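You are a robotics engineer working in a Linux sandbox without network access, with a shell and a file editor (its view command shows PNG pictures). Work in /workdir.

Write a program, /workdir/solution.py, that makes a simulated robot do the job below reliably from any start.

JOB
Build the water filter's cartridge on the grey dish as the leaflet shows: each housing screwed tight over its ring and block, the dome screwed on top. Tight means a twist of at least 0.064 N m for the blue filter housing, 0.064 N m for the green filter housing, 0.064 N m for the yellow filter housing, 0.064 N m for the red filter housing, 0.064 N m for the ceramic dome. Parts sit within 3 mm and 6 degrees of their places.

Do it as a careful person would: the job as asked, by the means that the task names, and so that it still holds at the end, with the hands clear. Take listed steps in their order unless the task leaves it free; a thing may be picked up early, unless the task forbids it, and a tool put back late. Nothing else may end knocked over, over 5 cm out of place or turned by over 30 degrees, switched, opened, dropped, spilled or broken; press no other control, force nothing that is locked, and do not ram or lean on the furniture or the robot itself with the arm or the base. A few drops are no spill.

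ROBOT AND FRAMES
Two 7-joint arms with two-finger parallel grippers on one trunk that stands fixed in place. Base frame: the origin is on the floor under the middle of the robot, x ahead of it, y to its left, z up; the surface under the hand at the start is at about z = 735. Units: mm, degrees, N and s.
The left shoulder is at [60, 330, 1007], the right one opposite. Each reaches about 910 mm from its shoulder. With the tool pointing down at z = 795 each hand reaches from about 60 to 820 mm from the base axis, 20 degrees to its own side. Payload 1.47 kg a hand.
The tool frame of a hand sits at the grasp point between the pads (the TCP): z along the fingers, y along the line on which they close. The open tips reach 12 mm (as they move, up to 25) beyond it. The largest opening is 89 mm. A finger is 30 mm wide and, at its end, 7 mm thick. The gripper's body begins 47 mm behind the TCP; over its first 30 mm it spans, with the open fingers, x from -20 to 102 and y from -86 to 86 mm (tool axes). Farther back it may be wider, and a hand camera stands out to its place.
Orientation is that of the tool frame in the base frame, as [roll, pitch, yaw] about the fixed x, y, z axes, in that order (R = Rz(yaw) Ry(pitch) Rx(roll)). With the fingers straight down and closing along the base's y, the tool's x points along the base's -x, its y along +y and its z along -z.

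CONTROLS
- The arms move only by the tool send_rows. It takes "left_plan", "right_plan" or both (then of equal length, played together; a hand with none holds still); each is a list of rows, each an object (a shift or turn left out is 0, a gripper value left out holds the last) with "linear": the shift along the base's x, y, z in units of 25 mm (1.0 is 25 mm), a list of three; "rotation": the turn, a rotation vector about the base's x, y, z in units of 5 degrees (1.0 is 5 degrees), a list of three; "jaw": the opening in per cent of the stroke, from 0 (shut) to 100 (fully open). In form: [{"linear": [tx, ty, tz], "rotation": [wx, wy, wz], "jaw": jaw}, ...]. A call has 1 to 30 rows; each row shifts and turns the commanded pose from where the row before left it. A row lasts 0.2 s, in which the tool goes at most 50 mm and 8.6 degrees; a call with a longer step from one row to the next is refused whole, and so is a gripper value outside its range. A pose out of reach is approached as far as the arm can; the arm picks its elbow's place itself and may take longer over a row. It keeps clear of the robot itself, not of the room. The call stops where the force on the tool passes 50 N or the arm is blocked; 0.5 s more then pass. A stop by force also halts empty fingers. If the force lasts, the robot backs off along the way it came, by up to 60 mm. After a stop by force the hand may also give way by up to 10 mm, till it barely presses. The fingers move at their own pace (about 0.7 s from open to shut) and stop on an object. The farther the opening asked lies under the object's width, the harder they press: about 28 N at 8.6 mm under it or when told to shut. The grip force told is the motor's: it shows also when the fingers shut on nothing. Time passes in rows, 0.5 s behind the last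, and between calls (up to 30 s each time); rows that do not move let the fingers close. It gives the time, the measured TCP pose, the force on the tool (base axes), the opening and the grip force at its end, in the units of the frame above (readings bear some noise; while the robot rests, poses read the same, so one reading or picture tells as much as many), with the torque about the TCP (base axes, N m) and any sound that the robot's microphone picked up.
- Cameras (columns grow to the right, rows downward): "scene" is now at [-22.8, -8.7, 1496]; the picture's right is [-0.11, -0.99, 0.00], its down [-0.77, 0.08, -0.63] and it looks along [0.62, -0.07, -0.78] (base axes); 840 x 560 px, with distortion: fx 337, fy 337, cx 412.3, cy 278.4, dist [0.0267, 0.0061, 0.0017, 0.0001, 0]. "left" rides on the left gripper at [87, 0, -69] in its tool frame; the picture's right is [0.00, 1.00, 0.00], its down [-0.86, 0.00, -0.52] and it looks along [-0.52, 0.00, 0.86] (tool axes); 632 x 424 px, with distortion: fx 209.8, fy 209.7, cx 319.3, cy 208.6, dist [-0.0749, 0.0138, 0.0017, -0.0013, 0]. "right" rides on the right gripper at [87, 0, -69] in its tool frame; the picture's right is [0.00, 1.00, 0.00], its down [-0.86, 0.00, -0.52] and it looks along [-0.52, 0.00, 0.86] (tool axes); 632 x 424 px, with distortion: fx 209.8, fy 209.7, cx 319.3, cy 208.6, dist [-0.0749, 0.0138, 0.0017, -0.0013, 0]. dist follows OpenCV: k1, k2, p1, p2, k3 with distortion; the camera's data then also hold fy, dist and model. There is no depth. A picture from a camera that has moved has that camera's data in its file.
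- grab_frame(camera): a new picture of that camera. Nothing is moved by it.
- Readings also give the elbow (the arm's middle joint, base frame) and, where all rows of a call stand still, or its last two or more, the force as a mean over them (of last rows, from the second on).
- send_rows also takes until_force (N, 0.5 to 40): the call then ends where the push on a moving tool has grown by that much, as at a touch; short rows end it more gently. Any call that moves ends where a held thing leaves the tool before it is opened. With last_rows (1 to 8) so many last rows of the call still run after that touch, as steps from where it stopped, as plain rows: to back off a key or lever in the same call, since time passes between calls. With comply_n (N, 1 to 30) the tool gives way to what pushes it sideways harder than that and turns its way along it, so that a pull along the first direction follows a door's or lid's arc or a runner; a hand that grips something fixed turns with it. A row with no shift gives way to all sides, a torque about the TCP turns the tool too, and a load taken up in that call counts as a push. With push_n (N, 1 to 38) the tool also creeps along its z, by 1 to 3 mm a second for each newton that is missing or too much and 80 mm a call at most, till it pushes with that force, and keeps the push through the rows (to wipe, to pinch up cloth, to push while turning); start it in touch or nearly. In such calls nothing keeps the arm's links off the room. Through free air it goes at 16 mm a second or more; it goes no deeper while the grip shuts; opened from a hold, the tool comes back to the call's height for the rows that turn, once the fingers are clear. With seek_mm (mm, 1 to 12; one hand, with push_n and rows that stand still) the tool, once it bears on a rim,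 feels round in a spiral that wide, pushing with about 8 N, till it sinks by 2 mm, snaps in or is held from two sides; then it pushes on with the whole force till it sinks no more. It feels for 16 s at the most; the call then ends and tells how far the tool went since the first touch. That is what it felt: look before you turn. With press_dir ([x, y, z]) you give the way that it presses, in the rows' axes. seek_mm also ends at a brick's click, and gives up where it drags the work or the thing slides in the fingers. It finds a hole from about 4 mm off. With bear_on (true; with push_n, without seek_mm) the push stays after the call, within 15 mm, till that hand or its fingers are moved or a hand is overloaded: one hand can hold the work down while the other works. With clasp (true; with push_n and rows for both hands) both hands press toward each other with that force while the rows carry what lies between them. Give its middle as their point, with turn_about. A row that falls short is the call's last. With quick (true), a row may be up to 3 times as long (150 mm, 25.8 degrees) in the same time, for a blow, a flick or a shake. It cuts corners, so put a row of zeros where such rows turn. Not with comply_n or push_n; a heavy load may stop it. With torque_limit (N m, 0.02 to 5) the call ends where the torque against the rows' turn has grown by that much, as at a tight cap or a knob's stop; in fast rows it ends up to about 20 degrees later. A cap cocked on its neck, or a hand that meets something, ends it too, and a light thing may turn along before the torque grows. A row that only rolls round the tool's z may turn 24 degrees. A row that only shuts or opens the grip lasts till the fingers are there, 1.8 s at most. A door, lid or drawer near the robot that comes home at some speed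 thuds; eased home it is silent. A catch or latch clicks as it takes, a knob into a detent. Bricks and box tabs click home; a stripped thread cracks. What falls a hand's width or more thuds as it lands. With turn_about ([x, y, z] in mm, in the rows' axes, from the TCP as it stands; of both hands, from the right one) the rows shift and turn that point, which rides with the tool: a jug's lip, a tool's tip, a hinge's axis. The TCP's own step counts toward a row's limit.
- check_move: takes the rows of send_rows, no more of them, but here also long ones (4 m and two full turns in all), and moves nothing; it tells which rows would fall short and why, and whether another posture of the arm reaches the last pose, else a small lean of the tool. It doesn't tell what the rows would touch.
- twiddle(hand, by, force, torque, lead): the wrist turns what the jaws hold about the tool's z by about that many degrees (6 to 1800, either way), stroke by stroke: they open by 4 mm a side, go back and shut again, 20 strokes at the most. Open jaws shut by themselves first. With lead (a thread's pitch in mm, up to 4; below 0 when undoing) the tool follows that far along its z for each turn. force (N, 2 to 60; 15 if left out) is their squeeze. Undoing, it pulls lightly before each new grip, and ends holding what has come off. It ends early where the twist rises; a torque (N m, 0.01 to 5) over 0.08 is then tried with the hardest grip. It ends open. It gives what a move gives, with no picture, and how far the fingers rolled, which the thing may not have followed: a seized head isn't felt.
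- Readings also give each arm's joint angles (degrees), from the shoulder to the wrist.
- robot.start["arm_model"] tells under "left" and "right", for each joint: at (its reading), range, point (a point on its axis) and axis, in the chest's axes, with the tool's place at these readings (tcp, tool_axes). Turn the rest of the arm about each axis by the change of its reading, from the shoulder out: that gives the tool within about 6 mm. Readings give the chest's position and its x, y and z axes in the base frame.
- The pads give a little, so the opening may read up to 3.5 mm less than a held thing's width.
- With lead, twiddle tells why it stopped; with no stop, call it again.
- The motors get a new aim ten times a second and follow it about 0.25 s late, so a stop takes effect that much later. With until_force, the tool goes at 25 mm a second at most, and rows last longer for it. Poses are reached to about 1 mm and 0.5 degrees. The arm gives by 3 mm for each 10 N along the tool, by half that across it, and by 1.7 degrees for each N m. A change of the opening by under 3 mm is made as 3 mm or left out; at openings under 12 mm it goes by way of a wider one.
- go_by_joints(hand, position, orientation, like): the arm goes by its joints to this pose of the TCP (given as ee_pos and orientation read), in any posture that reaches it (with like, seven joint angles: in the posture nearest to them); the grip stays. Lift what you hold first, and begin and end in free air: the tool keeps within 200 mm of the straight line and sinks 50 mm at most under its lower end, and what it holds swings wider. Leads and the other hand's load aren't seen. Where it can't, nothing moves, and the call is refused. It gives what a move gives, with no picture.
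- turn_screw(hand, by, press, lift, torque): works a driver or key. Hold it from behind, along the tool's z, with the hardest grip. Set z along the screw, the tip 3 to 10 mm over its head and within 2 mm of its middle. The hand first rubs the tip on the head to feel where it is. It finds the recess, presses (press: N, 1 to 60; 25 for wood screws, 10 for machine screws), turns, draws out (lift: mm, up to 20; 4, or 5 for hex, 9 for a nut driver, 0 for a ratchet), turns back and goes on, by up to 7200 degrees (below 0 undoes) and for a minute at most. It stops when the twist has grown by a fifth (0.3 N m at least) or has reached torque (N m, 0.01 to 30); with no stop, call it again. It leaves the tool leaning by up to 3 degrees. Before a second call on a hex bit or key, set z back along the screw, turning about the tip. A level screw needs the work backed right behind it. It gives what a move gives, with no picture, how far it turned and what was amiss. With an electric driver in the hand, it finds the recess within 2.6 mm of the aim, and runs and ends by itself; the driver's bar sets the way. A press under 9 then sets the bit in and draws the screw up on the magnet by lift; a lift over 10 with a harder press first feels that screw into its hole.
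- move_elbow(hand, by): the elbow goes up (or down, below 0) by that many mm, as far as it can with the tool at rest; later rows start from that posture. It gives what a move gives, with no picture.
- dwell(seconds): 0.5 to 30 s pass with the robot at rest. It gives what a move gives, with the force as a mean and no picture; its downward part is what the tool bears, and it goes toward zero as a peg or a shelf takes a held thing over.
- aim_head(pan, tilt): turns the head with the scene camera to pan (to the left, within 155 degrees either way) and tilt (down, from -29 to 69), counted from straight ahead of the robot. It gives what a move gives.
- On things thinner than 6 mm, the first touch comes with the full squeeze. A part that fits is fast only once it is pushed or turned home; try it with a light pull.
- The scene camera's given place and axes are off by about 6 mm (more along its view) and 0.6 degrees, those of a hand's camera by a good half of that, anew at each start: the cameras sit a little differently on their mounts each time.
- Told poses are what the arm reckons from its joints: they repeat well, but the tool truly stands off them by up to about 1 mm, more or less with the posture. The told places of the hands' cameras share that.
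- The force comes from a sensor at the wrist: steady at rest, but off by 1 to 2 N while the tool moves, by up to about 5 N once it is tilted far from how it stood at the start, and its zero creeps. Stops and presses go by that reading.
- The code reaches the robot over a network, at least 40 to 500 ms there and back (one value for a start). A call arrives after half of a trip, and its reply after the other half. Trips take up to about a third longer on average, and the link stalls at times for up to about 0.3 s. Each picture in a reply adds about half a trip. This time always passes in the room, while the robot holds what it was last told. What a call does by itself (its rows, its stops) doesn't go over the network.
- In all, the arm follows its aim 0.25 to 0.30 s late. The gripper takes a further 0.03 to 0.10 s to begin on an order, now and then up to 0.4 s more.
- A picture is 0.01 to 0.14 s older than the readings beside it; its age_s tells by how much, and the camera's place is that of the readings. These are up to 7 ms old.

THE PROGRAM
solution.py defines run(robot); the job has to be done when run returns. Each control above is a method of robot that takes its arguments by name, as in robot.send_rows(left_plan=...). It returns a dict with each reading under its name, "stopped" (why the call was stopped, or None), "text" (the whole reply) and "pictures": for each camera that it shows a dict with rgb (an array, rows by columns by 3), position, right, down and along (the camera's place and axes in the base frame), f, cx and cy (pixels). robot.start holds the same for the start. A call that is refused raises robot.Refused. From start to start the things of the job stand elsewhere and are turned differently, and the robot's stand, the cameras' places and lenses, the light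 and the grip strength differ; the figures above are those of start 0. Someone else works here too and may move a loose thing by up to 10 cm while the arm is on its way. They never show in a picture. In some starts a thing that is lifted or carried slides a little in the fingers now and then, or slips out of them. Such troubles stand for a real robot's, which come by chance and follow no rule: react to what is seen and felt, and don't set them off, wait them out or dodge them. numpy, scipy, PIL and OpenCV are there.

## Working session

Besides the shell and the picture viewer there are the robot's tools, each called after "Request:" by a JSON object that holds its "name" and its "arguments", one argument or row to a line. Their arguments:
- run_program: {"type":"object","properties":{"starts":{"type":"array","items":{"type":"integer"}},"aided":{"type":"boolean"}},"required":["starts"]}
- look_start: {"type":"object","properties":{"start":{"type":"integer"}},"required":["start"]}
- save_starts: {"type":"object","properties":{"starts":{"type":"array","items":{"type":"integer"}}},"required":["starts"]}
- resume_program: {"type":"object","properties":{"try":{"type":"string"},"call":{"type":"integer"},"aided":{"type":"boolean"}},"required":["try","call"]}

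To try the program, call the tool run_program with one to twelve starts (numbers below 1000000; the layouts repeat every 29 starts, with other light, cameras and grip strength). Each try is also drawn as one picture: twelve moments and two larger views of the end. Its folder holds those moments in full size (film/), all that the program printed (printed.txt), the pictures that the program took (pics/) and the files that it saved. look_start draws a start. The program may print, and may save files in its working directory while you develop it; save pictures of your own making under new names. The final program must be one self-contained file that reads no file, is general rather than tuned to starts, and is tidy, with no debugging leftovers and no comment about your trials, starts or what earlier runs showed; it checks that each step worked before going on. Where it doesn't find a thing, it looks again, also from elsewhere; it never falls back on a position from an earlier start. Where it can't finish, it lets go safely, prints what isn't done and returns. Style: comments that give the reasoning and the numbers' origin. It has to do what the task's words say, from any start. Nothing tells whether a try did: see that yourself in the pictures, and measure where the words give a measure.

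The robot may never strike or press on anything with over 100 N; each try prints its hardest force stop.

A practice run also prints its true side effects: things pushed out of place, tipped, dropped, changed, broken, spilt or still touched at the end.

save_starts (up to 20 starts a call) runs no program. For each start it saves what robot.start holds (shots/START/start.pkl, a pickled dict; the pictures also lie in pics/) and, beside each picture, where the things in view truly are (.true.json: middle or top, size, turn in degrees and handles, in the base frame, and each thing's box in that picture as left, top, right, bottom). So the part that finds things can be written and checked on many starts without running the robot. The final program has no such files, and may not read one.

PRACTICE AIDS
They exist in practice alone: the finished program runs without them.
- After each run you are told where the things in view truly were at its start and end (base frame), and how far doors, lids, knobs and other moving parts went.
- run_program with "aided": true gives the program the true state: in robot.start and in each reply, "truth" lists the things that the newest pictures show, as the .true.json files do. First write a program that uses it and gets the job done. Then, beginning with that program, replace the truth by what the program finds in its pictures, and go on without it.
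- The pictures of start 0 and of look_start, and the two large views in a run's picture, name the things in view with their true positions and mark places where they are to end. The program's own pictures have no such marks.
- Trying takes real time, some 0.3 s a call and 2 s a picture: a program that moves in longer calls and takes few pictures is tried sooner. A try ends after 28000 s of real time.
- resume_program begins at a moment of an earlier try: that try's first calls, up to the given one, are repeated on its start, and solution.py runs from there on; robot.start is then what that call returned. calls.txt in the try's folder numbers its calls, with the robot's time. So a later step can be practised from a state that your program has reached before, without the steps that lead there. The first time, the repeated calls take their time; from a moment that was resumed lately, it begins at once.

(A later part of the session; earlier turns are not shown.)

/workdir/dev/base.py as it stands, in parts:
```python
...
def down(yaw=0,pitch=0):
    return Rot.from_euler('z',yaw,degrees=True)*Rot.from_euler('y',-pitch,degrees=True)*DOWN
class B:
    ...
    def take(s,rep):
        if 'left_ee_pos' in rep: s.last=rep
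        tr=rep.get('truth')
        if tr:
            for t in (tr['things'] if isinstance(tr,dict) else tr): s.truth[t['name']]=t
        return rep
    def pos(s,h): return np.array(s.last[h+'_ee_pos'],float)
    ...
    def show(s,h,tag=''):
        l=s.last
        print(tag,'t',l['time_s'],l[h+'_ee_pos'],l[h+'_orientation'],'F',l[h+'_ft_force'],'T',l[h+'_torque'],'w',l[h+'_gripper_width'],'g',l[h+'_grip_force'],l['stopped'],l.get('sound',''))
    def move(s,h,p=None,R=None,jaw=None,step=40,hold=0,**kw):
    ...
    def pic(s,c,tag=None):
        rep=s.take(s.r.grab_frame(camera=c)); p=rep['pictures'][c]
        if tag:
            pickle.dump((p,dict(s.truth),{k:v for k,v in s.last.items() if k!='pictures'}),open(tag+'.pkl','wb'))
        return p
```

```bash
cd /workdir/runs/; cd $(ls -d * | tail -1); pwd; cut -c1-200 printed.txt; python3 -c "
import pickle,numpy as np,glob
from PIL import Image
N=sorted(glob.glob('side_*.pkl'))+['finger1.pkl','finger2.pkl']
W=Image.new('RGB',(640*3,480*3))
for i,n in enumerate(N):
    p=pickle.load(open(n,'rb'))[0]
    W.paste(Image.fromarray(p['rgb'][::-1,::-1]).crop((153,184,473,424) if i<6 else (233,130,393,250)).resize((640,480),Image.BICUBIC),((i%3)*640,(i//3)*480))
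W.save('/workdir/pics/m2.png')
"
```

```text
/workdir/runs/005_start21
left -30 [14.3, 38.8, 15.2, 94.7, -12.3, 48.0, -175.5] [595.8, 56.4, 784.9] [-179.6, 0.1, 150.0]
left 60 [27.6, 37.7, -0.5, 95.0, 0.4, 47.2, -93.0] [594.4, 55.5, 784.0] [180.0, 0.0, -119.9]
left 150 [43.3, 39.5, -19.8, 94.5, 16.8, 48.9, -13.3] [595.3, 56.8, 785.6] [179.8, 0.0, -30.0]
left -30 [11.5, 33.5, 19.2, 92.2, -12.2, 56.5, -175.5] [595.8, 56.5, 850.7] [-179.7, -0.1, 150.0]
left 60 [23.4, 32.1, 4.6, 92.6, -2.9, 55.7, -91.3] [594.6, 56.1, 849.2] [179.7, -0.1, -120.2]
left 150 [36.8, 32.6, -12.0, 92.4, 7.8, 55.9, -7.7] [595.4, 55.8, 850.4] [180.0, 0.1, -30.0]
left -30 [84.7, -32.9, -91.4, 147.5, -50.9, 43.9, -175.4] [421.4, 344.3, 795.1] [-179.9, 0.5, 150.1]
left 60 [84.9, -15.9, -90.6, 149.5, -29.4, 33.9, -100.6] [422.2, 344.1, 795.0] [179.9, 0.0, -120.0]
left 150 [72.5, -2.8, -75.3, 150.9, -6.1, 30.0, -27.8] [421.9, 344.0, 795.1] [-179.7, 0.2, -30.2]
left -30 [130.0, -50.4, -109.9, 115.4, -57.2, 59.3, -161.3] [556.4, 226.7, 794.8] [-179.9, 0.0, 149.8]
left 60 [138.5, -37.6, -122.3, 117.0, -43.0, 49.3, -79.0] [556.9, 225.8, 795.6] [-179.9, 0.1, -120.0]
left 150 [151.6, -28.8, -138.0, 118.2, -27.9, 43.2, 0.9] [557.7, 226.5, 795.4] [179.8, 0.0, -30.1]
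left -30 [121.3, -90.2, -84.8, 92.9, -89.7, 95.3, -175.4] [644.0, 382.3, 794.5] [-179.7, -0.2, 150.3]
left 60 [121.1, -89.7, -85.2, 93.4, -89.3, 95.0, -85.6] [642.9, 381.7, 795.8] [179.9, 0.0, -120.1]
left 150 [121.3, -89.6, -85.3, 93.1, -89.3, 94.8, 4.5] [644.3, 381.8, 794.8] [180.0, 0.1, -29.9]
left -30 [134.4, -90.8, -84.1, 131.1, -86.6, 95.2, -124.3] [410.9, 94.2, 795.1] [179.9, -0.3, 150.1]
left 60 [134.0, -89.1, -84.8, 131.5, -86.0, 93.1, -34.6] [411.1, 93.4, 794.8] [-179.8, -0.1, -120.2]
left 150 [133.6, -86.0, -85.9, 131.6, -84.4, 90.4, 55.3] [410.7, 94.9, 794.5] [-179.9, -0.1, -30.0]
 t 129.1 [450.0, 93.7, 814.2] [-180.0, 58.9, 179.7] F [-1.7, -0.5, -0.5] T [0.09, -0.15, 0.13] w 88.9 g 0.1 None 
 t 138.3 [460.7, 338.7, 814.7] [179.7, 58.6, 169.8] F [-1.8, -0.8, -0.3] T [0.12, -0.13, 0.22] w 88.9 g 0.1 None 
 t 145.5 [590.9, 226.9, 813.9] [179.9, 59.2, 179.9] F [-2.0, -0.6, -0.3] T [0.11, -0.14, 0.15] w 88.9 g 0.0 None 
 t 153.4 [594.5, 56.8, 814.6] [-180.0, 58.7, 149.8] F [-1.4, -1.1, -0.3] T [0.11, -0.11, 0.29] w 88.9 g 0.1 None 
right 30 [-104.9, -93.8, 80.7, 70.7, 97.1, 97.3, 155.0] [594.3, 55.3, 785.2] [179.7, 0.3, -149.9]
right -60 [-104.8, -89.9, 86.0, 70.2, 91.6, 93.9, 175.0] [594.6, 55.0, 785.3] [179.7, -0.1, -169.9]
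right -150 [-104.8, -89.9, 86.0, 70.2, 91.6, 93.9, 175.0] [594.6, 55.0, 785.3] [179.7, -0.1, -169.9]
right 30 [-106.1, -84.2, 83.4, 67.5, 87.3, 98.2, 155.8] [595.4, 55.7, 849.3] [179.8, 0.2, -149.9]
right -60 [-106.1, -84.9, 82.3, 67.4, 88.4, 98.9, 175.4] [595.1, 56.0, 849.4] [179.9, 0.1, -169.4]
right -150 [-106.1, -84.9, 82.3, 67.4, 88.4, 98.9, 175.4] [595.1, 56.0, 849.4] [179.9, 0.1, -169.4]
right 30 [-135.1, -89.7, 87.7, 54.6, 91.0, 92.3, 140.8] [729.0, -155.0, 774.5] [180.0, -0.2, -150.5]
right -60 [-134.7, -89.3, 88.6, 55.4, 90.2, 91.5, 175.4] [729.2, -155.8, 774.6] [-179.9, 0.1, 174.5]
right -150 [-134.7, -89.3, 88.6, 55.4, 90.2, 91.5, 175.4] [729.2, -155.8, 774.6] [-179.9, 0.1, 174.5]
right 30 [-69.0, -92.6, 86.0, 126.6, 89.6, 94.6, 134.7] [427.0, -75.1, 779.4] [-179.8, 0.0, -150.1]
right -60 [-68.6, -91.2, 86.7, 126.5, 88.8, 93.3, 175.3] [426.0, -73.3, 778.8] [-179.8, 0.1, 169.6]
right -150 [-68.7, -91.2, 86.7, 126.5, 88.8, 93.3, 175.3] [425.8, -73.2, 778.7] [-179.8, 0.0, 169.6]
 t 216.5 [752.8, -155.1, 813.9] [-179.9, 59.0, -179.7] F [0.0, 0.2, 0.6] T [-0.02, 0.07, 0.01] w 88.9 g 0.0 None 
 t 224.2 [461.9, -55.6, 814.3] [-180.0, 59.0, -149.8] F [0.0, 0.2, 0.5] T [-0.04, 0.07, 0.03] w 88.9 g 0.0 None 
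```

View /workdir/pics/m2.png

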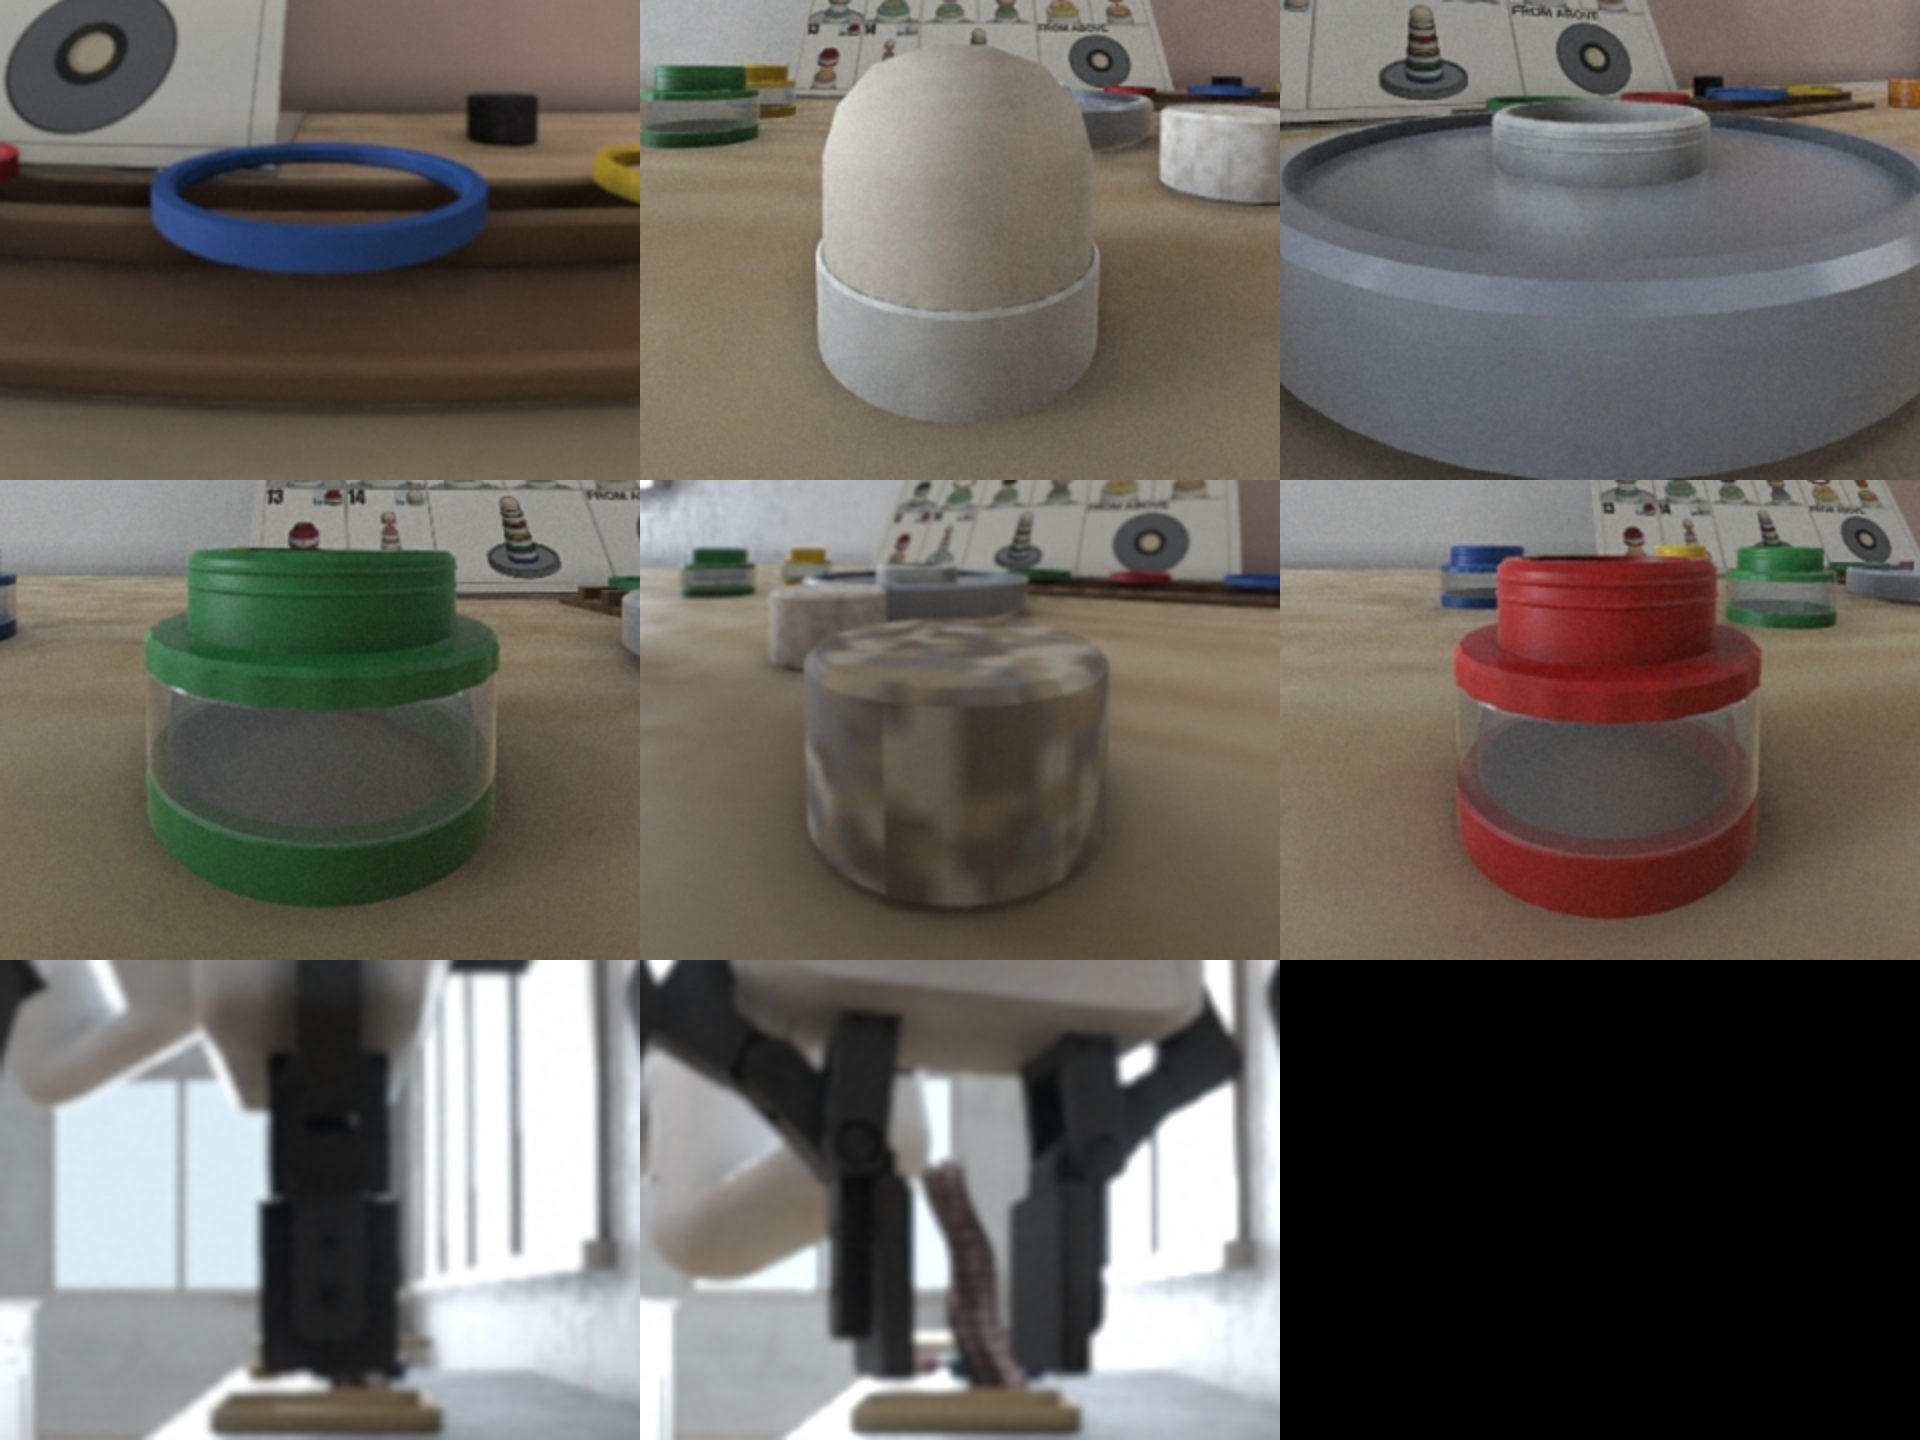

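```bash
cd /workdir; cat > dev/geo.py <<'E'
import pickle,glob,sys,numpy as np,cv2
from scipy.spatial.transform import Rotation as Rot
from scipy.optimize import least_squares
from scipy.ndimage import map_coordinates
def camRT(p,he):
    R=np.array([p['right'],p['down'],p['along']]); 
    return Rot.from_rotvec(np.radians(he[3:])).as_matrix()@R, p['position']+R.T@he[:3]
def proj(P,p,he=np.zeros(6)):
    R,C=camRT(p,he); X=(P-C)@R.T; x=X[...,0]/X[...,2]; y=X[...,1]/X[...,2]
    k1,k2,p1,p2,k3=p['dist']; r=x*x+y*y; k=1+k1*r+k2*r*r
    return np.stack([p['f']*(x*k+2*p1*x*y+p2*(r+2*x*x))+p['cx'],p['fy']*(y*k+p1*(r+2*y*y)+2*p2*x*y)+p['cy']],-1)
def circ(c,r,z,a): return np.stack([c[0]+r*np.cos(a),c[1]+r*np.sin(a),735+z+0*a],-1)
def visible(P,C,c,tubes):
    d=C-P; d/=np.linalg.norm(d,axis=1)[:,None]
    Q=P[:,None]+d[:,None]*np.arange(1,150,.5)[None,:,None]
    r=np.hypot(Q[...,0]-c[0],Q[...,1]-c[1]); z=Q[...,2]-735
    hid=np.zeros(len(P),bool)
    for a,b,z0,z1 in tubes: hid|=((r>a+.2)&(r<b-.2)&(z>z0)&(z<z1-.2)).any(1)
    return ~hid
def edges(p,uv,n,L):
    im=cv2.GaussianBlur(p['rgb'].astype(np.float32),(0,0),0.7)
    s=np.arange(-L-1,L+1.01,.25); t=np.stack([-n[:,1],n[:,0]],1)
    pr=0
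    for k in (-2,-1,0,1,2):
        q=uv[:,None]+n[:,None]*s[None,:,None]+k*t[:,None]
        pr=pr+np.stack([map_coordinates(im[...,c],[q[...,1],q[...,0]],order=3,prefilter=False,mode='nearest') for c in range(3)],-1)/5
    g=np.linalg.norm(pr[:,4:]-pr[:,:-4],axis=2); s=s[2:-2]
    i=g.argmax(1); ok=(i>0)&(i<len(s)-1); i=np.clip(i,1,len(s)-2); k=np.arange(len(i))
    a,b,c=g[k,i-1],g[k,i],g[k,i+1]
    o=s[i]+.25*.5*(a-c)/np.minimum(a-2*b+c,-1e-6)
    ok&=(b>3)&(uv[:,0]>4)&(uv[:,0]<628)&(uv[:,1]>4)&(uv[:,1]<340)&(pr.max(2).min(1)>12)
    ok&=~((uv[:,1]>238)&(np.abs(uv[:,0]-317)>68))
    return uv+n*o[:,None],ok
def hous(R,rn):
    return dict(c=[[rn-.4,38],[rn-3,38],[rn,26],[R,26],[R,21.5],[R,7],[R,0],[rn-3,27]],t=[(rn-3,rn,26,38),(-1,R,0,26)])
M={'filter_dish':dict(c=[[26,28],[23.5,28],[26.5,16],[23.5,17],[72,0],[72,20],[68,20],[68,16]],t=[(23.5,26.5,16,28),(-1,72,0,16),(68,72,16,20)]),
'red_filter_housing':hous(22.5,16.5),'green_filter_housing':hous(27.5,21.5),'blue_filter_housing':hous(30,24),
'ceramic_dome':dict(c=[[21,0],[21,12]],t=[(-1,21,0,12),(-1,20,12,28)])}
if __name__=='__main__':
    D='runs/005_start21/'
    V=[]
    for n in M:
        for f in sorted(glob.glob(D+f'spin_left_{n}_*.pkl'))+glob.glob(D+f'side_{n}.pkl'):
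            p,T,l=pickle.load(open(f,'rb')); V.append((n,p,f)); M[n]['xy']=T[n.replace('_',' ')]['centre'][:2]
    x0=[0.]*6; idx={}
    for n,m in M.items(): idx[n]=len(x0); x0+=list(m['xy'])+list(np.ravel(m['c']))
    x0=np.array(x0); x=x0.copy()
    A=np.linspace(0,2*np.pi,90,endpoint=False)
    for it,L in enumerate((8,6,4,3,3,2,2,2)):
        obs=[]
        for n,p,f in V:
            i=idx[n]
            for k in range(len(M[n]['c'])):
                r,z=x[i+2+2*k:i+4+2*k]; P=circ(x[i:i+2],r,z,A)
                v=visible(circ(x[i:i+2],*M[n]['c'][k],A),camRT(p,x[:6])[1],x[i:i+2],M[n]['t'])
                if v.sum()<2: continue
                uv=proj(P,p,x[:6]); t=proj(circ(x[i:i+2],r,z,A+.001),p,x[:6])-uv; t/=np.linalg.norm(t,axis=1)[:,None]; nn=np.stack([t[:,1],-t[:,0]],1)
                e,ok=edges(p,uv[v],nn[v],L); obs.append((n,p,k,A[v][ok],e[ok],nn[v][ok]))
        sig=np.full(len(x),.03 if it<3 else 2.); sig[:3]=3; sig[3:6]=.4
        for n in M: sig[idx[n]:idx[n]+2]=.7
        def res(x):
            o=[]
            for n,p,k,a,e,nn in obs:
                i=idx[n]; r=((proj(circ(x[i:i+2],*x[i+2+2*k:i+4+2*k],a),p,x[:6])-e)*nn).sum(1)
                c=L/4; o.append(np.sign(r)*np.sqrt(np.log1p((r/c)**2)))
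            return np.concatenate(o+[(x-x0)/sig])
        x=least_squares(res,x,max_nfev=12).x
        print(L,x[:6].round(2),np.median(np.abs(res(x)))*L/4)
    for n in M: i=idx[n]; print(n,(x[i:i+2]-x0[i:i+2]).round(2),x[i+2:i+2+2*len(M[n]['c'])].reshape(-1,2).round(1).tolist())
    T=[]
    for n,p,f in V:
        if 'side' in f or '785_60' in f or ('red' in f and '_60' in f):
            S=3; im=cv2.resize(p['rgb'],None,fx=S,fy=S,interpolation=cv2.INTER_CUBIC); i=idx[n]
            for k in range(len(M[n]['c'])):
                v=visible(circ(x[i:i+2],*M[n]['c'][k],A),camRT(p,x[:6])[1],x[i:i+2],M[n]['t'])
                for u in proj(circ(x[i:i+2],*x[i+2+2*k:i+4+2*k],A[v]),p,x[:6]): cv2.circle(im,tuple(np.round((u+.5)*S-.5).astype(int)),1,(255,255,0),-1)
            c=((proj(np.r_[x[i:i+2],752],p))*S).astype(int)
            T.append(im[c[1]-300:c[1]+300,c[0]-300:c[0]+300][::-1,::-1])
    cv2.imwrite('pics/m1.png',np.vstack([np.hstack(T[:3]),np.hstack(T[3:6])])[...,::-1])
E
time python3 dev/geo.py
```

```text
8 [-0.3   0.08 -0.87 -0.08 -0.18  0.54] 1.572117168659264
6 [-0.31  0.15 -0.98 -0.12 -0.17  0.62] 1.2711628264287302
4 [-0.23  0.22 -1.28 -0.11 -0.13  0.58] 0.8492327915568052
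3 [-0.43 -0.99  0.32  0.31 -0.2   0.46] 0.30097622117054085
3 [-0.45 -1.09  0.6   0.34 -0.22  0.46] 0.26970441179108506
2 [-0.43 -1.05  0.52  0.33 -0.21  0.42] 0.2131143458684255
2 [-0.43 -1.03  0.52  0.32 -0.21  0.42] 0.20844420746161385
2 [-0.43 -1.02  0.52  0.32 -0.21  0.42] 0.20860212634279354
filter_dish [-0.18  0.02] [[23.0, 27.5], [23.0, 27.5], [26.2, 15.6], [23.4, 15.5], [71.2, 0.4], [71.5, 18.6], [65.4, 20.5], [65.3, 20.5]]
red_filter_housing [-0.6   0.56] [[13.1, 37.5], [13.1, 37.5], [16.4, 25.6], [21.6, 25.6], [22.3, 21.5], [22.4, 6.6], [22.3, -0.2], [14.8, 28.4]]
green_filter_housing [-0.42  0.48] [[18.3, 37.3], [18.3, 37.3], [21.4, 25.2], [26.6, 25.2], [27.3, 21.1], [27.5, 6.2], [27.2, -0.9], [18.3, 25.0]]
blue_filter_housing [-0.47  0.24] [[20.9, 38.5], [20.9, 38.5], [23.9, 26.1], [29.0, 26.1], [29.2, 20.7], [29.8, 6.6], [29.5, -0.4], [20.7, 25.6]]
ceramic_dome [-0.6   0.06] [[20.9, -0.2], [20.8, 12.4]]
real	1m18.157s
user	1m35.486s
sys	0m0.480s
```

View /workdir/pics/m1.png

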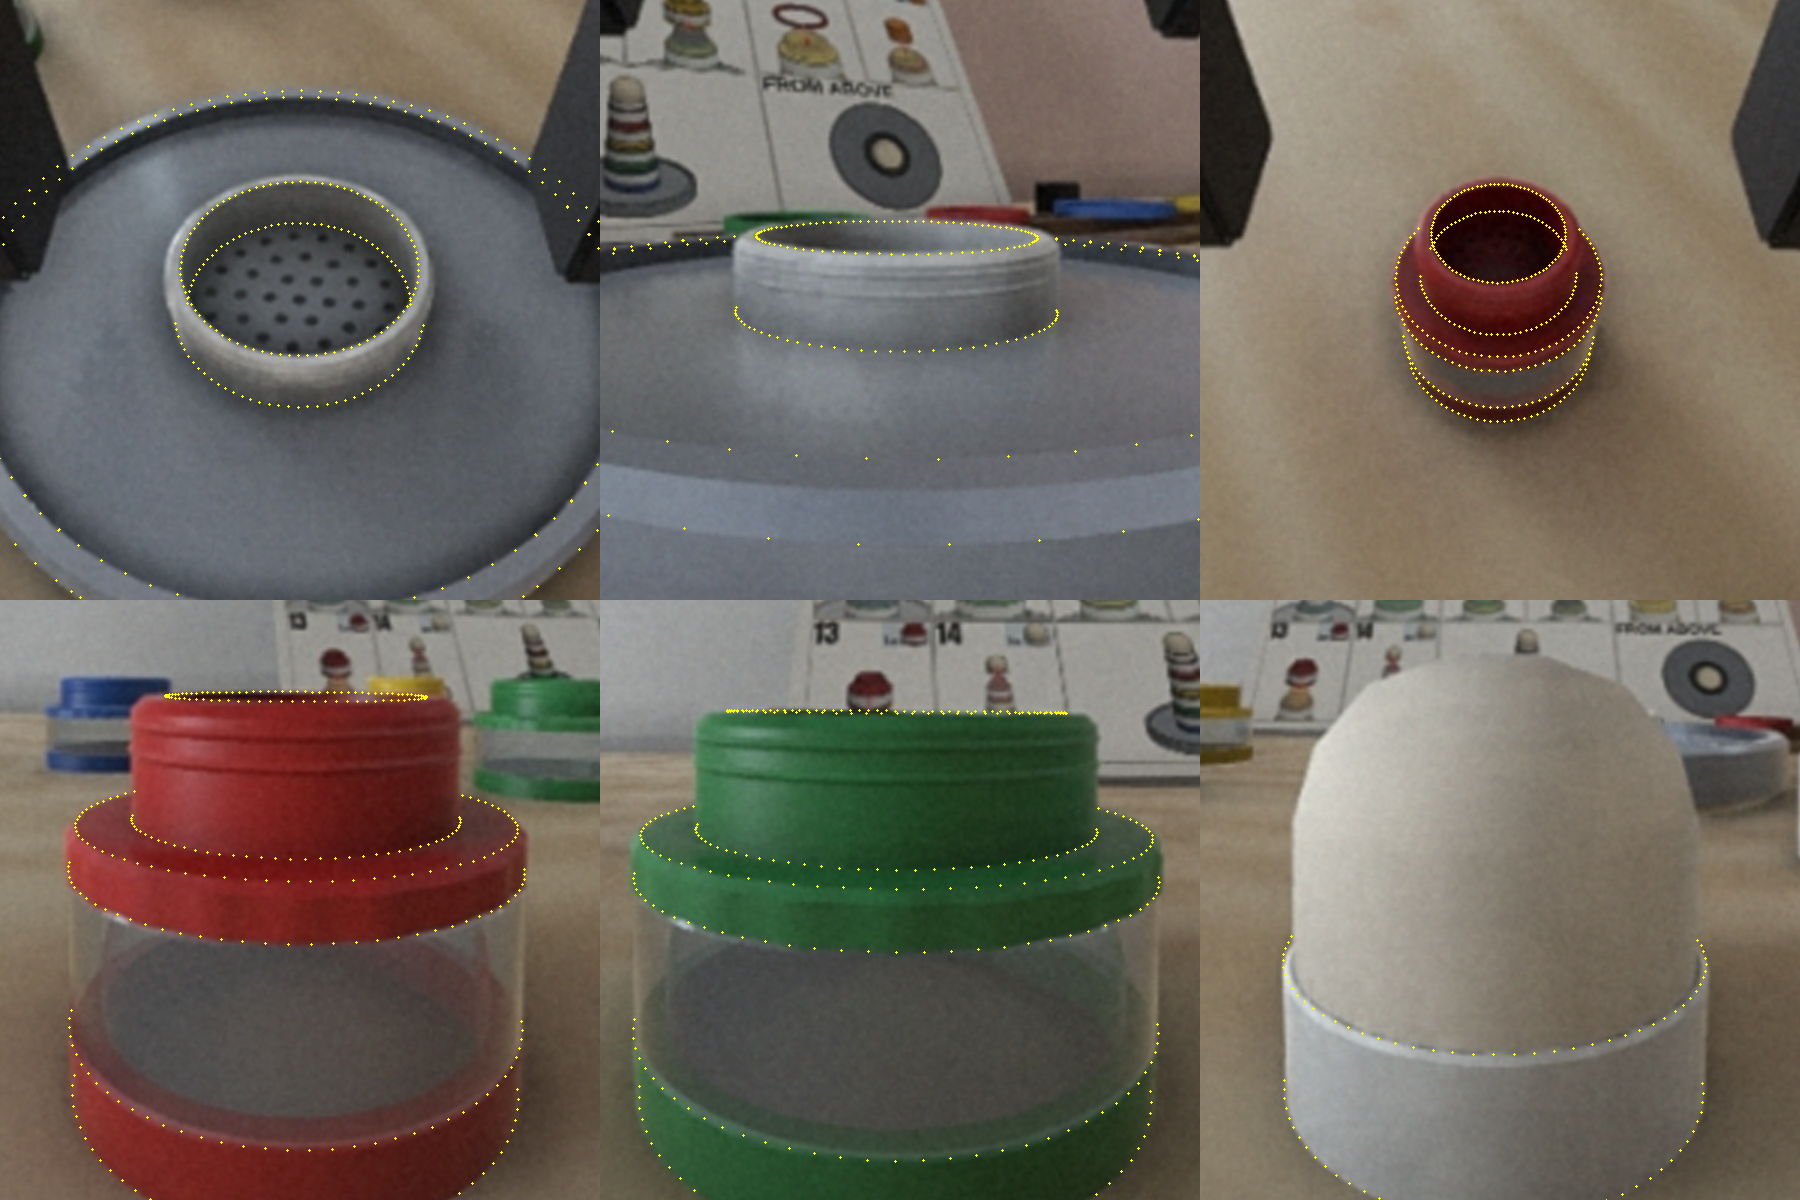

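```bash
cd /workdir; cat >> dev/base.py <<'E'
def tip(w): return 12+np.sqrt(55**2-(w/2-9)**2)-42.04
class Kin:
    def __init__(s,st,h):
        m=st['arm_model'][h]; s.o=np.array(st['chest position'])
        s.at=np.array(m['at']); s.rng=np.array(m['range']); s.pt=np.array(m['point'])+s.o; s.ax=np.array(m['axis']); s.tcp=np.array(m['tcp'])+s.o; s.R=np.array(m['tool_axes']).T
        s.sg=-np.sign(s.ax[0,2])
    def fk(s,q):
        R=np.eye(3); t=np.zeros(3); P=[];A=[]
        for p,a,d in zip(s.pt,s.ax,np.radians(q-s.at)):
            P.append(R@p+t); A.append(R@a)
            r=cv2.Rodrigues(a*d)[0]; t=t+R@(p-r@p); R=R@r
        return R@s.tcp+t,R@s.R,np.array(P),np.array(A)
    def ik(s,p,R,q):
        q=np.array(q,float)
        for i in range(60):
            t,r,P,A=s.fk(q)
            e=np.r_[(p-t)/300,Rot.from_matrix(R@r.T).as_rotvec()]
            if np.abs(e).max()<1e-4: return q
            J=np.c_[np.cross(A,t-P)/300,A].T; J[:,2]=0
            d=J.T@np.linalg.solve(J@J.T+1e-4*np.eye(6),e); q+=np.degrees(d*min(1,.4/np.abs(d).max()))
E
cat > dev/t1.py <<'E'
from base import *
st=pickle.load(open('../shots/21/start.pkl','rb'))
for h,qs in (('left',[[27.6, 37.7, -0.5, 95.0, 0.4, 47.2, -93.0],[121.1, -89.7, -85.2, 93.4, -89.3, 95.0, -85.6],[0]*7,[0,0,0,90,0,90,0]]),('right',[[-104.9, -93.8, 80.7, 70.7, 97.1, 97.3, 155.0],[0]*7,[0,0,0,90,0,90,0]])):
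    k=Kin(st,h)
    for q in qs:
        t,R,P,A=k.fk(np.array(q)); print(h,t.round(1),Rot.from_matrix(R).as_euler('xyz',degrees=True).round(1))
        if q[0]==0: print(P.round(1).tolist(),A.round(2).tolist())
E
cd dev; python3 t1.py
```

```text
left [595.   55.2 784.7] [-179.9    0.  -119.9]
left [642.6 381.2 795. ] [ 1.798e+02 -1.000e-01 -1.201e+02]
left [ -41.2  329.9 1889.2] [  -0.   -0. -180.]
[[59.9, 330.0, 1006.9], [59.9, 330.0, 1006.9], [59.9, 330.0, 1299.9], [112.4, 330.0, 1299.9], [34.9, 330.0, 1642.4], [34.9, 330.0, 1642.4], [-41.2, 330.0, 1739.4]] [[0.0, 0.0, -1.0], [0.0, 1.0, 0.0], [0.0, -0.0, -1.0], [-0.0, 1.0, 0.0], [0.0, 0.0, -1.0], [0.0, 1.0, 0.0], [-0.0, 0.0, -1.0]]
left [ 531.   330.  1130.6] [180.  -0.  -0.]
[[59.9, 330.0, 1006.9], [59.9, 330.0, 1006.9], [59.9, 330.0, 1299.9], [112.4, 330.0, 1299.9], [454.9, 330.0, 1377.4], [454.9, 330.0, 1377.4], [530.9, 330.0, 1280.4]] [[0.0, 0.0, -1.0], [0.0, 1.0, 0.0], [0.0, -0.0, -1.0], [-0.0, 1.0, 0.0], [-1.0, 0.0, -0.0], [0.0, 1.0, -0.0], [-0.0, 0.0, 1.0]]
right [594.1  55.7 785. ] [ 179.7    0.3 -149.8]
right [ -41.1 -330.  1889.2] [ -0.   0. 180.]
[[59.9, -330.0, 1006.9], [59.9, -330.0, 1006.9], [59.9, -330.0, 1299.9], [112.4, -329.9, 1299.9], [34.9, -330.0, 1642.4], [34.9, -330.0, 1642.4], [-41.1, -330.0, 1739.4]] [[0.0, 0.0, 1.0], [-0.0, 1.0, 0.0], [0.0, 0.0, 1.0], [-0.0, 1.0, 0.0], [-0.0, 0.0, 1.0], [0.0, 1.0, 0.0], [-0.0, -0.0, 1.0]]
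right [ 530.8 -330.  1130.6] [180.  -0.   0.]
[[59.9, -330.0, 1006.9], [59.9, -330.0, 1006.9], [59.9, -330.0, 1299.9], [112.4, -329.9, 1299.9], [454.9, -329.9, 1377.4], [454.9, -329.9, 1377.4], [530.9, -330.0, 1280.4]] [[0.0, 0.0, 1.0], [-0.0, 1.0, 0.0], [0.0, 0.0, 1.0], [-0.0, 1.0, 0.0], [1.0, 0.0, 0.0], [0.0, 1.0, -0.0], [0.0, -0.0, -1.0]]
```

```bash
cd /workdir; cat >> dev/base.py <<'E'
def seed(k,h,p,yaw):
    az=np.degrees(np.arctan2(p[1]-k.pt[0,1],p[0]-k.pt[0,0])); sg=1 if h=='left' else -1
    return np.array([-sg*az,25,0,95,0,60,sg*((yaw-az)%360-180)])
def joints(b,h,p,yaw,pitch=0):
    k=Kin(b.r.start,h); R=down(yaw,pitch); q=k.ik(np.array(p,float),R.as_matrix(),seed(k,h,p,yaw))
    rep=b.take(b.r.go_by_joints(hand=h,position=[float(v) for v in p],orientation=[float(v) for v in R.as_euler('xyz',degrees=True)],like=[float(v) for v in q]))
    print('joints',q.round(),rep[h+'_joint angles']); return rep
E
cat dev/base.py > solution.py; cat >> solution.py <<'E'
def run(robot):
    b=B(robot); h='right'
    def rows(r,tag='',**kw):
        rep=b.take(robot.send_rows(right_plan=r,**kw)); b.show(h,tag); return rep
    joints(b,'left',[350,520,950],90); b.show('left')
    joints(b,h,[729,-255,850],-30); b.show(h)
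    rows([{}],'still'); rows([{}],'still')
    for i in range(6): rows([{'linear':[.3/25,0,0]}],'x+.3')
    for i in range(6): rows([{'linear':[-.3/25,0,0]}],'x-.3')
    for i in range(4): rows([{'linear':[0,.3/25,0]}],'y+.3')
    for i in range(4): rows([{'linear':[0,-.3/25,0]}],'y-.3')
    for i in range(4): rows([{'linear':[0,0,-.3/25]}],'z-.3')
    for i in range(4): b.move(h,[729,-255,790],down(-30),jaw=72); b.show(h,'servo')
    rep=rows([{'linear':[0,0,-1/25]}]*28,'touch',until_force=3); print(rep['text'][:300])
    z=b.pos(h)[2]; print('tip',z-749,tip(72))
    for i in range(2): b.move(h,[729,-255,z+tip(58)-tip(72)+1.2],down(-30)); b.show(h,'servo')
    for w in (63,60,57):
        rows([{'jaw':w/.89}],f'jaw{w}'); b.pic(h,f'ring{w}')
    b.move(h,[729,-255,830],down(-30),step=15); b.show(h);  b.pic(h,f'ringup')
    print(b.truth['blue sealing ring'])
    for w in (54,50,40):
        rows([{'jaw':w/.89}],f'jaw{w}'); b.pic(h,f'ring{w}'); print(b.truth['blue sealing ring'])
    rows([{'jaw':59/.89}],f'jaw59'); b.pic(h,f'ring59'); print(b.truth['blue sealing ring'])
    b.move(h,[521,17,830],down(-30),step=25)
    for i in range(3): b.move(h,[521,17,792],down(-30)); b.show(h)
    b.pic(h,'over'); print(b.truth['blue sealing ring'])
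    rep=rows([{'linear':[0,0,-1/25]}]*22,'touch',until_force=3)
    b.pic(h,'on'); print(b.truth['blue sealing ring'])
    rows([{'jaw':70/.89}]); b.move(h,[521,17,800],down(-30)); b.pic(h,'done'); print(b.truth['blue sealing ring'])
E
cat > dev/mont.py <<'E'
import pickle,sys,numpy as np,glob,os
from PIL import Image,ImageDraw
d=sorted(glob.glob('/workdir/runs/*'))[-1] if sys.argv[1]=='.' else glob.glob(f'/workdir/runs/{sys.argv[1]}*')[0]
N=sys.argv[2:]; C=4; w,h=440,400
W=Image.new('RGB',(w*min(C,len(N)),h*((len(N)+C-1)//C)))
for i,n in enumerate(N):
    if os.path.exists(f'{d}/{n}.pkl'): a=pickle.load(open(f'{d}/{n}.pkl','rb'))[0]['rgb']
    else: a=np.array(Image.open(glob.glob(f'{d}/pics/{n}*.png')[0]).convert('RGB'))
    m=Image.fromarray(a[::-1,::-1]).crop((203,130,423,330)).resize((w,h),Image.BICUBIC); ImageDraw.Draw(m).text((4,h-14),n,fill=(255,255,255))
    W.paste(m,((i%C)*w,(i//C)*h))
W.save('/workdir/pics/m1.png')
E
```

```text
(no output)
```

Request:
{"name": "run_program", "arguments": {
  "starts": [0],
  "aided": true
}}

```text
start 0: the program ran to its end; ended at 60 s after 61 calls; force stops 0; side effects: none; picture: runs/006_start0/film.png
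truly, at the start (base frame, mm): filter dish middle [521.0, 17.0, 749.0], turned -179.0 degrees; blue sealing ring middle [729.0, -255.0, 751.0], turned -90.0 degrees; mineral stone block middle [516.0, -167.0, 747.0], turned -7.0 degrees; green sealing ring middle [729.0, -80.0, 751.0], turned -90.0 degrees; coral sand block middle [818.0, -388.0, 747.0], turned -86.0 degrees; yellow sealing ring middle [729.0, -340.0, 751.0], turned -90.0 degrees; carbon block middle [696.0, -426.0, 747.0], turned -15.0 degrees; red sealing ring middle [729.0, -165.0, 751.0], turned -90.0 degrees; resin block middle [463.0, -297.0, 747.0], turned -24.0 degrees; blue filter housing middle [681.0, 52.0, 754.0], turned 41.0 degrees; green filter housing middle [689.0, 158.0, 754.0], turned 2.0 degrees; yellow filter housing middle [661.0, 296.0, 754.0], turned -82.0 degrees; red filter housing middle [509.0, 223.0, 754.0], turned -100.0 degrees; ceramic dome middle [604.0, -197.0, 756.0], turned -65.0 degrees
truly, at the end (base frame, mm): filter dish middle [521.0, 17.0, 749.0], turned -179.0 degrees; blue sealing ring middle [728.0, -256.0, 751.0], turned -89.0 degrees; mineral stone block middle [516.0, -167.0, 747.0], turned -7.0 degrees; green sealing ring middle [729.0, -80.0, 751.0], turned -90.0 degrees; coral sand block middle [818.0, -388.0, 747.0], turned -86.0 degrees; yellow sealing ring middle [729.0, -340.0, 751.0], turned -90.0 degrees; carbon block middle [696.0, -426.0, 747.0], turned -15.0 degrees; red sealing ring middle [729.0, -165.0, 751.0], turned -90.0 degrees; resin block middle [463.0, -297.0, 747.0], turned -24.0 degrees; blue filter housing middle [681.0, 52.0, 754.0], turned 41.0 degrees; green filter housing middle [689.0, 158.0, 754.0], turned 2.0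 degrees; yellow filter housing middle [661.0, 296.0, 754.0], turned -82.0 degrees; red filter housing middle [509.0, 223.0, 754.0], turned -100.0 degrees; ceramic dome middle [604.0, -197.0, 756.0], turned -65.0 degrees; wooden drainer middle [729.0, -210.0, 742.0], turned -90.0 degrees; leaflet middle [896.0, 5.0, 868.0], turned -90.0 degrees
] T [0.0, -0.01, 0.0] w 56.9 g 1.4 None 
 t 42.9 [729.5, -255.1, 829.1] [180.0, 0.0, 149.9] F [-0.1, -0.1, -0.2] T [0.02, -0.01, 0.01] w 56.5 g 0.0 None 
{'name': 'blue sealing ring', 'centre': [728.0, -256.0, 751.0], 'size': [61.0, 61.0, 5.0], 'yaw': -89.0, 'tilt': 0, 'foot_top_z': [749.0, 754.0]}
jaw54 t 44.2 [729.8, -254.9, 829.6] [-180.0, 0.1, 150.4] F [-0.3, -0.1, 0.1] T [0.01, -0.03, 0.01] w 53.3 g 0.1 None 
{'name': 'blue sealing ring', 'centre': [728.0, -256.0, 751.0], 'size': [61.0, 61.0, 5.0], 'yaw': -89.0, 'tilt': 0, 'foot_top_z': [749.0, 754.0]}
jaw50 t 45.1 [729.8, -254.9, 829.6] [-180.0, 0.1, 150.4] F [-0.4, -0.2, 0.0] T [0.02, -0.05, 0.0] w 50.4 g 0.1 None 
{'name': 'blue sealing ring', 'centre': [728.0, -256.0, 751.0], 'size': [61.0, 61.0, 5.0], 'yaw': -89.0, 'tilt': 0, 'foot_top_z': [749.0, 754.0]}
jaw40 t 46.1 [729.8, -255.0, 829.6] [-180.0, 0.1, 150.4] F [-0.4, -0.1, 0.2] T [0.01, -0.05, 0.0] w 40.3 g 0.0 None 
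{'name': 'blue sealing ring', 'centre': [728.0, -256.0, 751.0], 'size': [61.0, 61.0, 5.0], 'yaw': -89.0, 'tilt': 0, 'foot_top_z': [749.0, 754.0]}
jaw59 t 47.1 [729.8, -255.0, 829.6] [-180.0, 0.1, 150.4] F [-0.3, -0.2, 0.1] T [0.03, -0.05, 0.0] w 59.0 g 0.0 None 
{'name': 'blue sealing ring', 'centre': [728.0, -256.0, 751.0], 'size': [61.0, 61.0, 5.0], 'yaw': -89.0, 'tilt': 0, 'foot_top_z': [749.0, 754.0]}
 t 51.5 [520.2, 17.2, 791.6] [-179.7, -0.4, 150.2] F [0.0, -0.2, 0.4] T [0.03, 0.0, -0.01] w 59.0 g 0.1 None 
 t 52.2 [521.6, 17.2, 792.3] [-179.9, 0.0, 150.2] F [0.3, -0.1, 0.3] T [0.02, 0.04, 0.0] w 59.0 g 0.0 None 
 t 53.0 [521.1, 17.0, 791.8] [179.6, -0.2, 149.7] F [-0.1, -0.1, 0.0] T [0.01, -0.01, 0.0] w 59.0 g 0.0 None 
{'name': 'blue sealing ring', 'centre': [728.0, -256.0, 751.0], 'size': [61.0, 61.0, 5.0], 'yaw': -89.0, 'tilt': 0, 'foot_top_z': [749.0, 754.0]}
touch t 58.2 [521.4, 17.4, 772.4] [179.6, -0.1, 149.7] F [-0.1, -0.3, 0.6] T [-0.02, 0.01, 0.01] w 59.0 g 0.5 stopped in row 22 (right hand): the force on the tool changed by as much as was asked; the commanded pose now lies on the row's line, as far along as the tool got 
{'name': 'blue sealing ring', 'centre': [728.0, -256.0, 751.0], 'size': [61.0, 61.0, 5.0], 'yaw': -89.0, 'tilt': 0, 'foot_top_z': [749.0, 754.0]}
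 t 59.2 [521.4, 17.4, 772.4] [179.6, -0.2, 149.7] F [0.0, -0.1, 0.0] T [0.01, 0.0, 0.0] w 70.6 g 0.1 None 
{'name': 'blue sealing ring', 'centre': [728.0, -256.0, 751.0], 'size': [61.0, 61.0, 5.0], 'yaw': -89.0, 'tilt': 0, 'foot_top_z': [749.0, 754.0]}
```

```bash
cd /workdir; head -48 $(ls -d runs/* | tail -1)/printed.txt | cut -c1-150; python3 dev/mont.py . ring60 ringup ring50 ring40 ring59 over on done
```

```text
joints [ -33.  -23.    0.  142.    0.   61. -123.] [-33.8, -22.9, 0.4, 142.4, 0.3, 60.5, -123.6]
 t 2.2 [349.9, 520.4, 949.5] [-179.9, -0.1, -90.0] F [0.0, -0.1, 0.0] T [0.02, 0.0, 0.01] w 88.9 g 0.0 None 
joints [   6.   48.    0.   66.   -0.   66. -144.] [4.7, 48.0, 2.8, 65.7, -2.2, 66.4, -142.5]
 t 8.3 [728.6, -254.8, 850.1] [-179.9, -0.2, 149.9] F [0.1, -0.2, 0.1] T [0.04, 0.01, 0.01] w 88.9 g 0.1 None 
still t 9.1 [728.6, -255.1, 850.4] [180.0, -0.1, 149.9] F [-0.2, -0.3, 0.0] T [0.04, -0.03, 0.01] w 88.9 g 0.1 None 
still t 9.8 [728.6, -255.0, 850.3] [180.0, -0.1, 149.9] F [-0.2, -0.2, 0.0] T [0.02, -0.03, 0.01] w 88.9 g 0.0 None 
x+.3 t 10.6 [729.8, -255.3, 850.2] [180.0, -0.2, 149.9] F [-0.2, -0.1, -0.1] T [0.01, -0.02, 0.01] w 88.9 g 0.0 None 
x+.3 t 11.3 [729.8, -255.3, 850.3] [180.0, -0.2, 149.9] F [-0.1, -0.2, 0.0] T [0.02, -0.01, 0.01] w 88.9 g 0.1 None 
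x+.3 t 12.1 [729.8, -255.3, 850.3] [180.0, -0.1, 149.9] F [-0.2, -0.2, -0.1] T [0.01, -0.02, 0.01] w 88.9 g 0.0 None 
x+.3 t 12.8 [729.8, -255.3, 850.3] [180.0, -0.1, 149.9] F [-0.2, -0.2, -0.1] T [0.02, -0.03, 0.02] w 88.9 g 0.0 None 
x+.3 t 13.6 [730.6, -255.3, 850.3] [180.0, -0.2, 149.9] F [-0.1, -0.2, 0.1] T [0.03, -0.01, 0.01] w 88.9 g 0.0 None 
x+.3 t 14.4 [730.7, -255.3, 850.5] [180.0, -0.1, 149.9] F [-0.2, -0.2, 0.0] T [0.03, -0.02, 0.01] w 88.9 g 0.0 None 
x-.3 t 15.1 [730.7, -255.3, 850.5] [180.0, -0.1, 149.9] F [0.0, -0.2, 0.0] T [0.02, 0.01, 0.01] w 88.9 g 0.1 None 
x-.3 t 15.9 [730.7, -255.3, 850.5] [180.0, -0.2, 149.9] F [-0.1, -0.2, 0.0] T [0.02, -0.02, 0.01] w 88.9 g 0.0 None 
x-.3 t 16.6 [729.6, -255.0, 850.5] [180.0, -0.1, 149.9] F [-0.2, -0.3, 0.1] T [0.03, -0.03, 0.0] w 88.9 g 0.0 None 
x-.3 t 17.4 [729.6, -255.0, 850.3] [180.0, -0.2, 149.9] F [-0.2, -0.3, 0.1] T [0.04, -0.03, 0.01] w 88.9 g 0.0 None 
x-.3 t 18.2 [729.6, -255.0, 850.3] [180.0, -0.2, 149.9] F [-0.2, -0.3, 0.1] T [0.04, -0.04, 0.01] w 88.9 g 0.1 None 
x-.3 t 18.9 [728.9, -255.1, 850.2] [180.0, -0.1, 149.9] F [0.2, -0.1, 0.3] T [0.02, 0.01, 0.01] w 88.9 g 0.1 None 
y+.3 t 19.7 [729.0, -255.2, 849.8] [180.0, -0.2, 149.9] F [-0.1, -0.1, 0.0] T [0.01, -0.01, 0.01] w 88.9 g 0.1 None 
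y+.3 t 20.4 [729.2, -254.0, 849.9] [180.0, -0.1, 149.9] F [0.0, -0.4, 0.0] T [0.06, -0.01, 0.01] w 88.9 g 0.1 None 
y+.3 t 21.2 [729.2, -254.1, 849.8] [180.0, -0.2, 149.9] F [-0.1, -0.3, 0.1] T [0.04, -0.01, 0.0] w 88.9 g 0.0 None 
y+.3 t 21.9 [729.2, -254.1, 849.8] [180.0, -0.1, 149.9] F [-0.1, -0.3, 0.0] T [0.05, -0.02, 0.0] w 88.9 g 0.0 None 
y-.3 t 22.7 [729.2, -254.1, 849.8] [180.0, -0.1, 149.9] F [-0.2, -0.3, 0.1] T [0.05, -0.03, 0.0] w 88.9 g 0.0 None 
y-.3 t 23.5 [729.2, -254.1, 849.8] [180.0, -0.1, 149.9] F [-0.1, -0.3, 0.0] T [0.05, -0.01, 0.0] w 88.9 g 0.0 None 
y-.3 t 24.2 [729.2, -254.1, 849.8] [180.0, -0.1, 149.9] F [-0.2, -0.3, 0.0] T [0.04, -0.03, 0.01] w 88.9 g 0.0 None 
y-.3 t 25.0 [729.0, -255.4, 850.0] [180.0, -0.2, 149.9] F [0.0, -0.3, -0.1] T [0.04, 0.0, 0.0] w 88.9 g 0.0 None 
z-.3 t 25.7 [729.0, -255.3, 850.1] [180.0, -0.1, 149.9] F [0.0, -0.3, -0.1] T [0.05, -0.01, 0.0] w 88.9 g 0.2 None 
z-.3 t 26.5 [729.0, -255.3, 850.0] [180.0, -0.2, 149.9] F [-0.1, -0.2, 0.1] T [0.03, -0.02, 0.0] w 88.9 g 0.1 None 
z-.3 t 27.2 [729.1, -255.1, 848.8] [180.0, -0.2, 149.9] F [0.1, -0.1, -0.2] T [0.01, 0.02, 0.01] w 88.9 g 0.0 None 
z-.3 t 28.0 [729.2, -255.0, 849.0] [180.0, -0.2, 149.9] F [-0.1, -0.2, 0.0] T [0.02, -0.01, 0.0] w 88.9 g 0.1 None 
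servo t 29.0 [729.5, -254.9, 790.5] [-180.0, 0.1, 149.9] F [0.1, -0.3, 0.4] T [0.04, 0.01, 0.0] w 72.0 g 0.1 None 
servo t 29.7 [728.0, -254.7, 788.8] [-180.0, 0.0, 150.4] F [0.1, -0.1, 0.0] T [0.01, 0.01, 0.0] w 72.0 g 0.1 None 
servo t 30.5 [729.8, -255.8, 790.4] [180.0, 0.0, 149.9] F [-0.3, -0.2, 0.0] T [0.03, -0.03, 0.0] w 72.0 g 0.0 None 
servo t 31.2 [728.1, -254.5, 790.2] [180.0, 0.0, 149.9] F [-0.1, -0.1, 0.3] T [0.02, -0.02, 0.0] w 72.0 g 0.0 None 
touch t 37.1 [728.1, -254.1, 767.3] [180.0, 0.0, 149.9] F [-0.2, 0.0, 0.8] T [0.01, -0.01, -0.01] w 72.0 g 0.0 stopped in row 27 (right hand): the for
time_s: 37.1
left_ee_pos: [350.0, 520.0, 949.7]
left_orientation: [-179.9, 0.0, -90.2]
left_ft_force: [-0.2, 0.1, 0.1]
left_torque: [-0.01, -0.01, 0.0]
left_gripper_width: 88.9
left_grip_force: 0.1
left_joint angles: [-33.7, -23.0, 0.4, 142.4, 0.2, 60.5, -123.6]
left_elbow: [5.0, 292.9, 1297.1]
righ
tip 18.299999999999955 17.876594202843755
servo t 37.9 [729.4, -255.3, 771.5] [180.0, 0.1, 149.9] F [-0.2, -0.1, -0.1] T [0.01, -0.02, 0.0] w 72.0 g 0.1 None 
servo t 38.6 [729.6, -255.4, 771.7] [180.0, 0.0, 149.9] F [-0.2, -0.2, 0.1] T [0.03, -0.02, 0.01] w 72.0 g 0.0 None 
```

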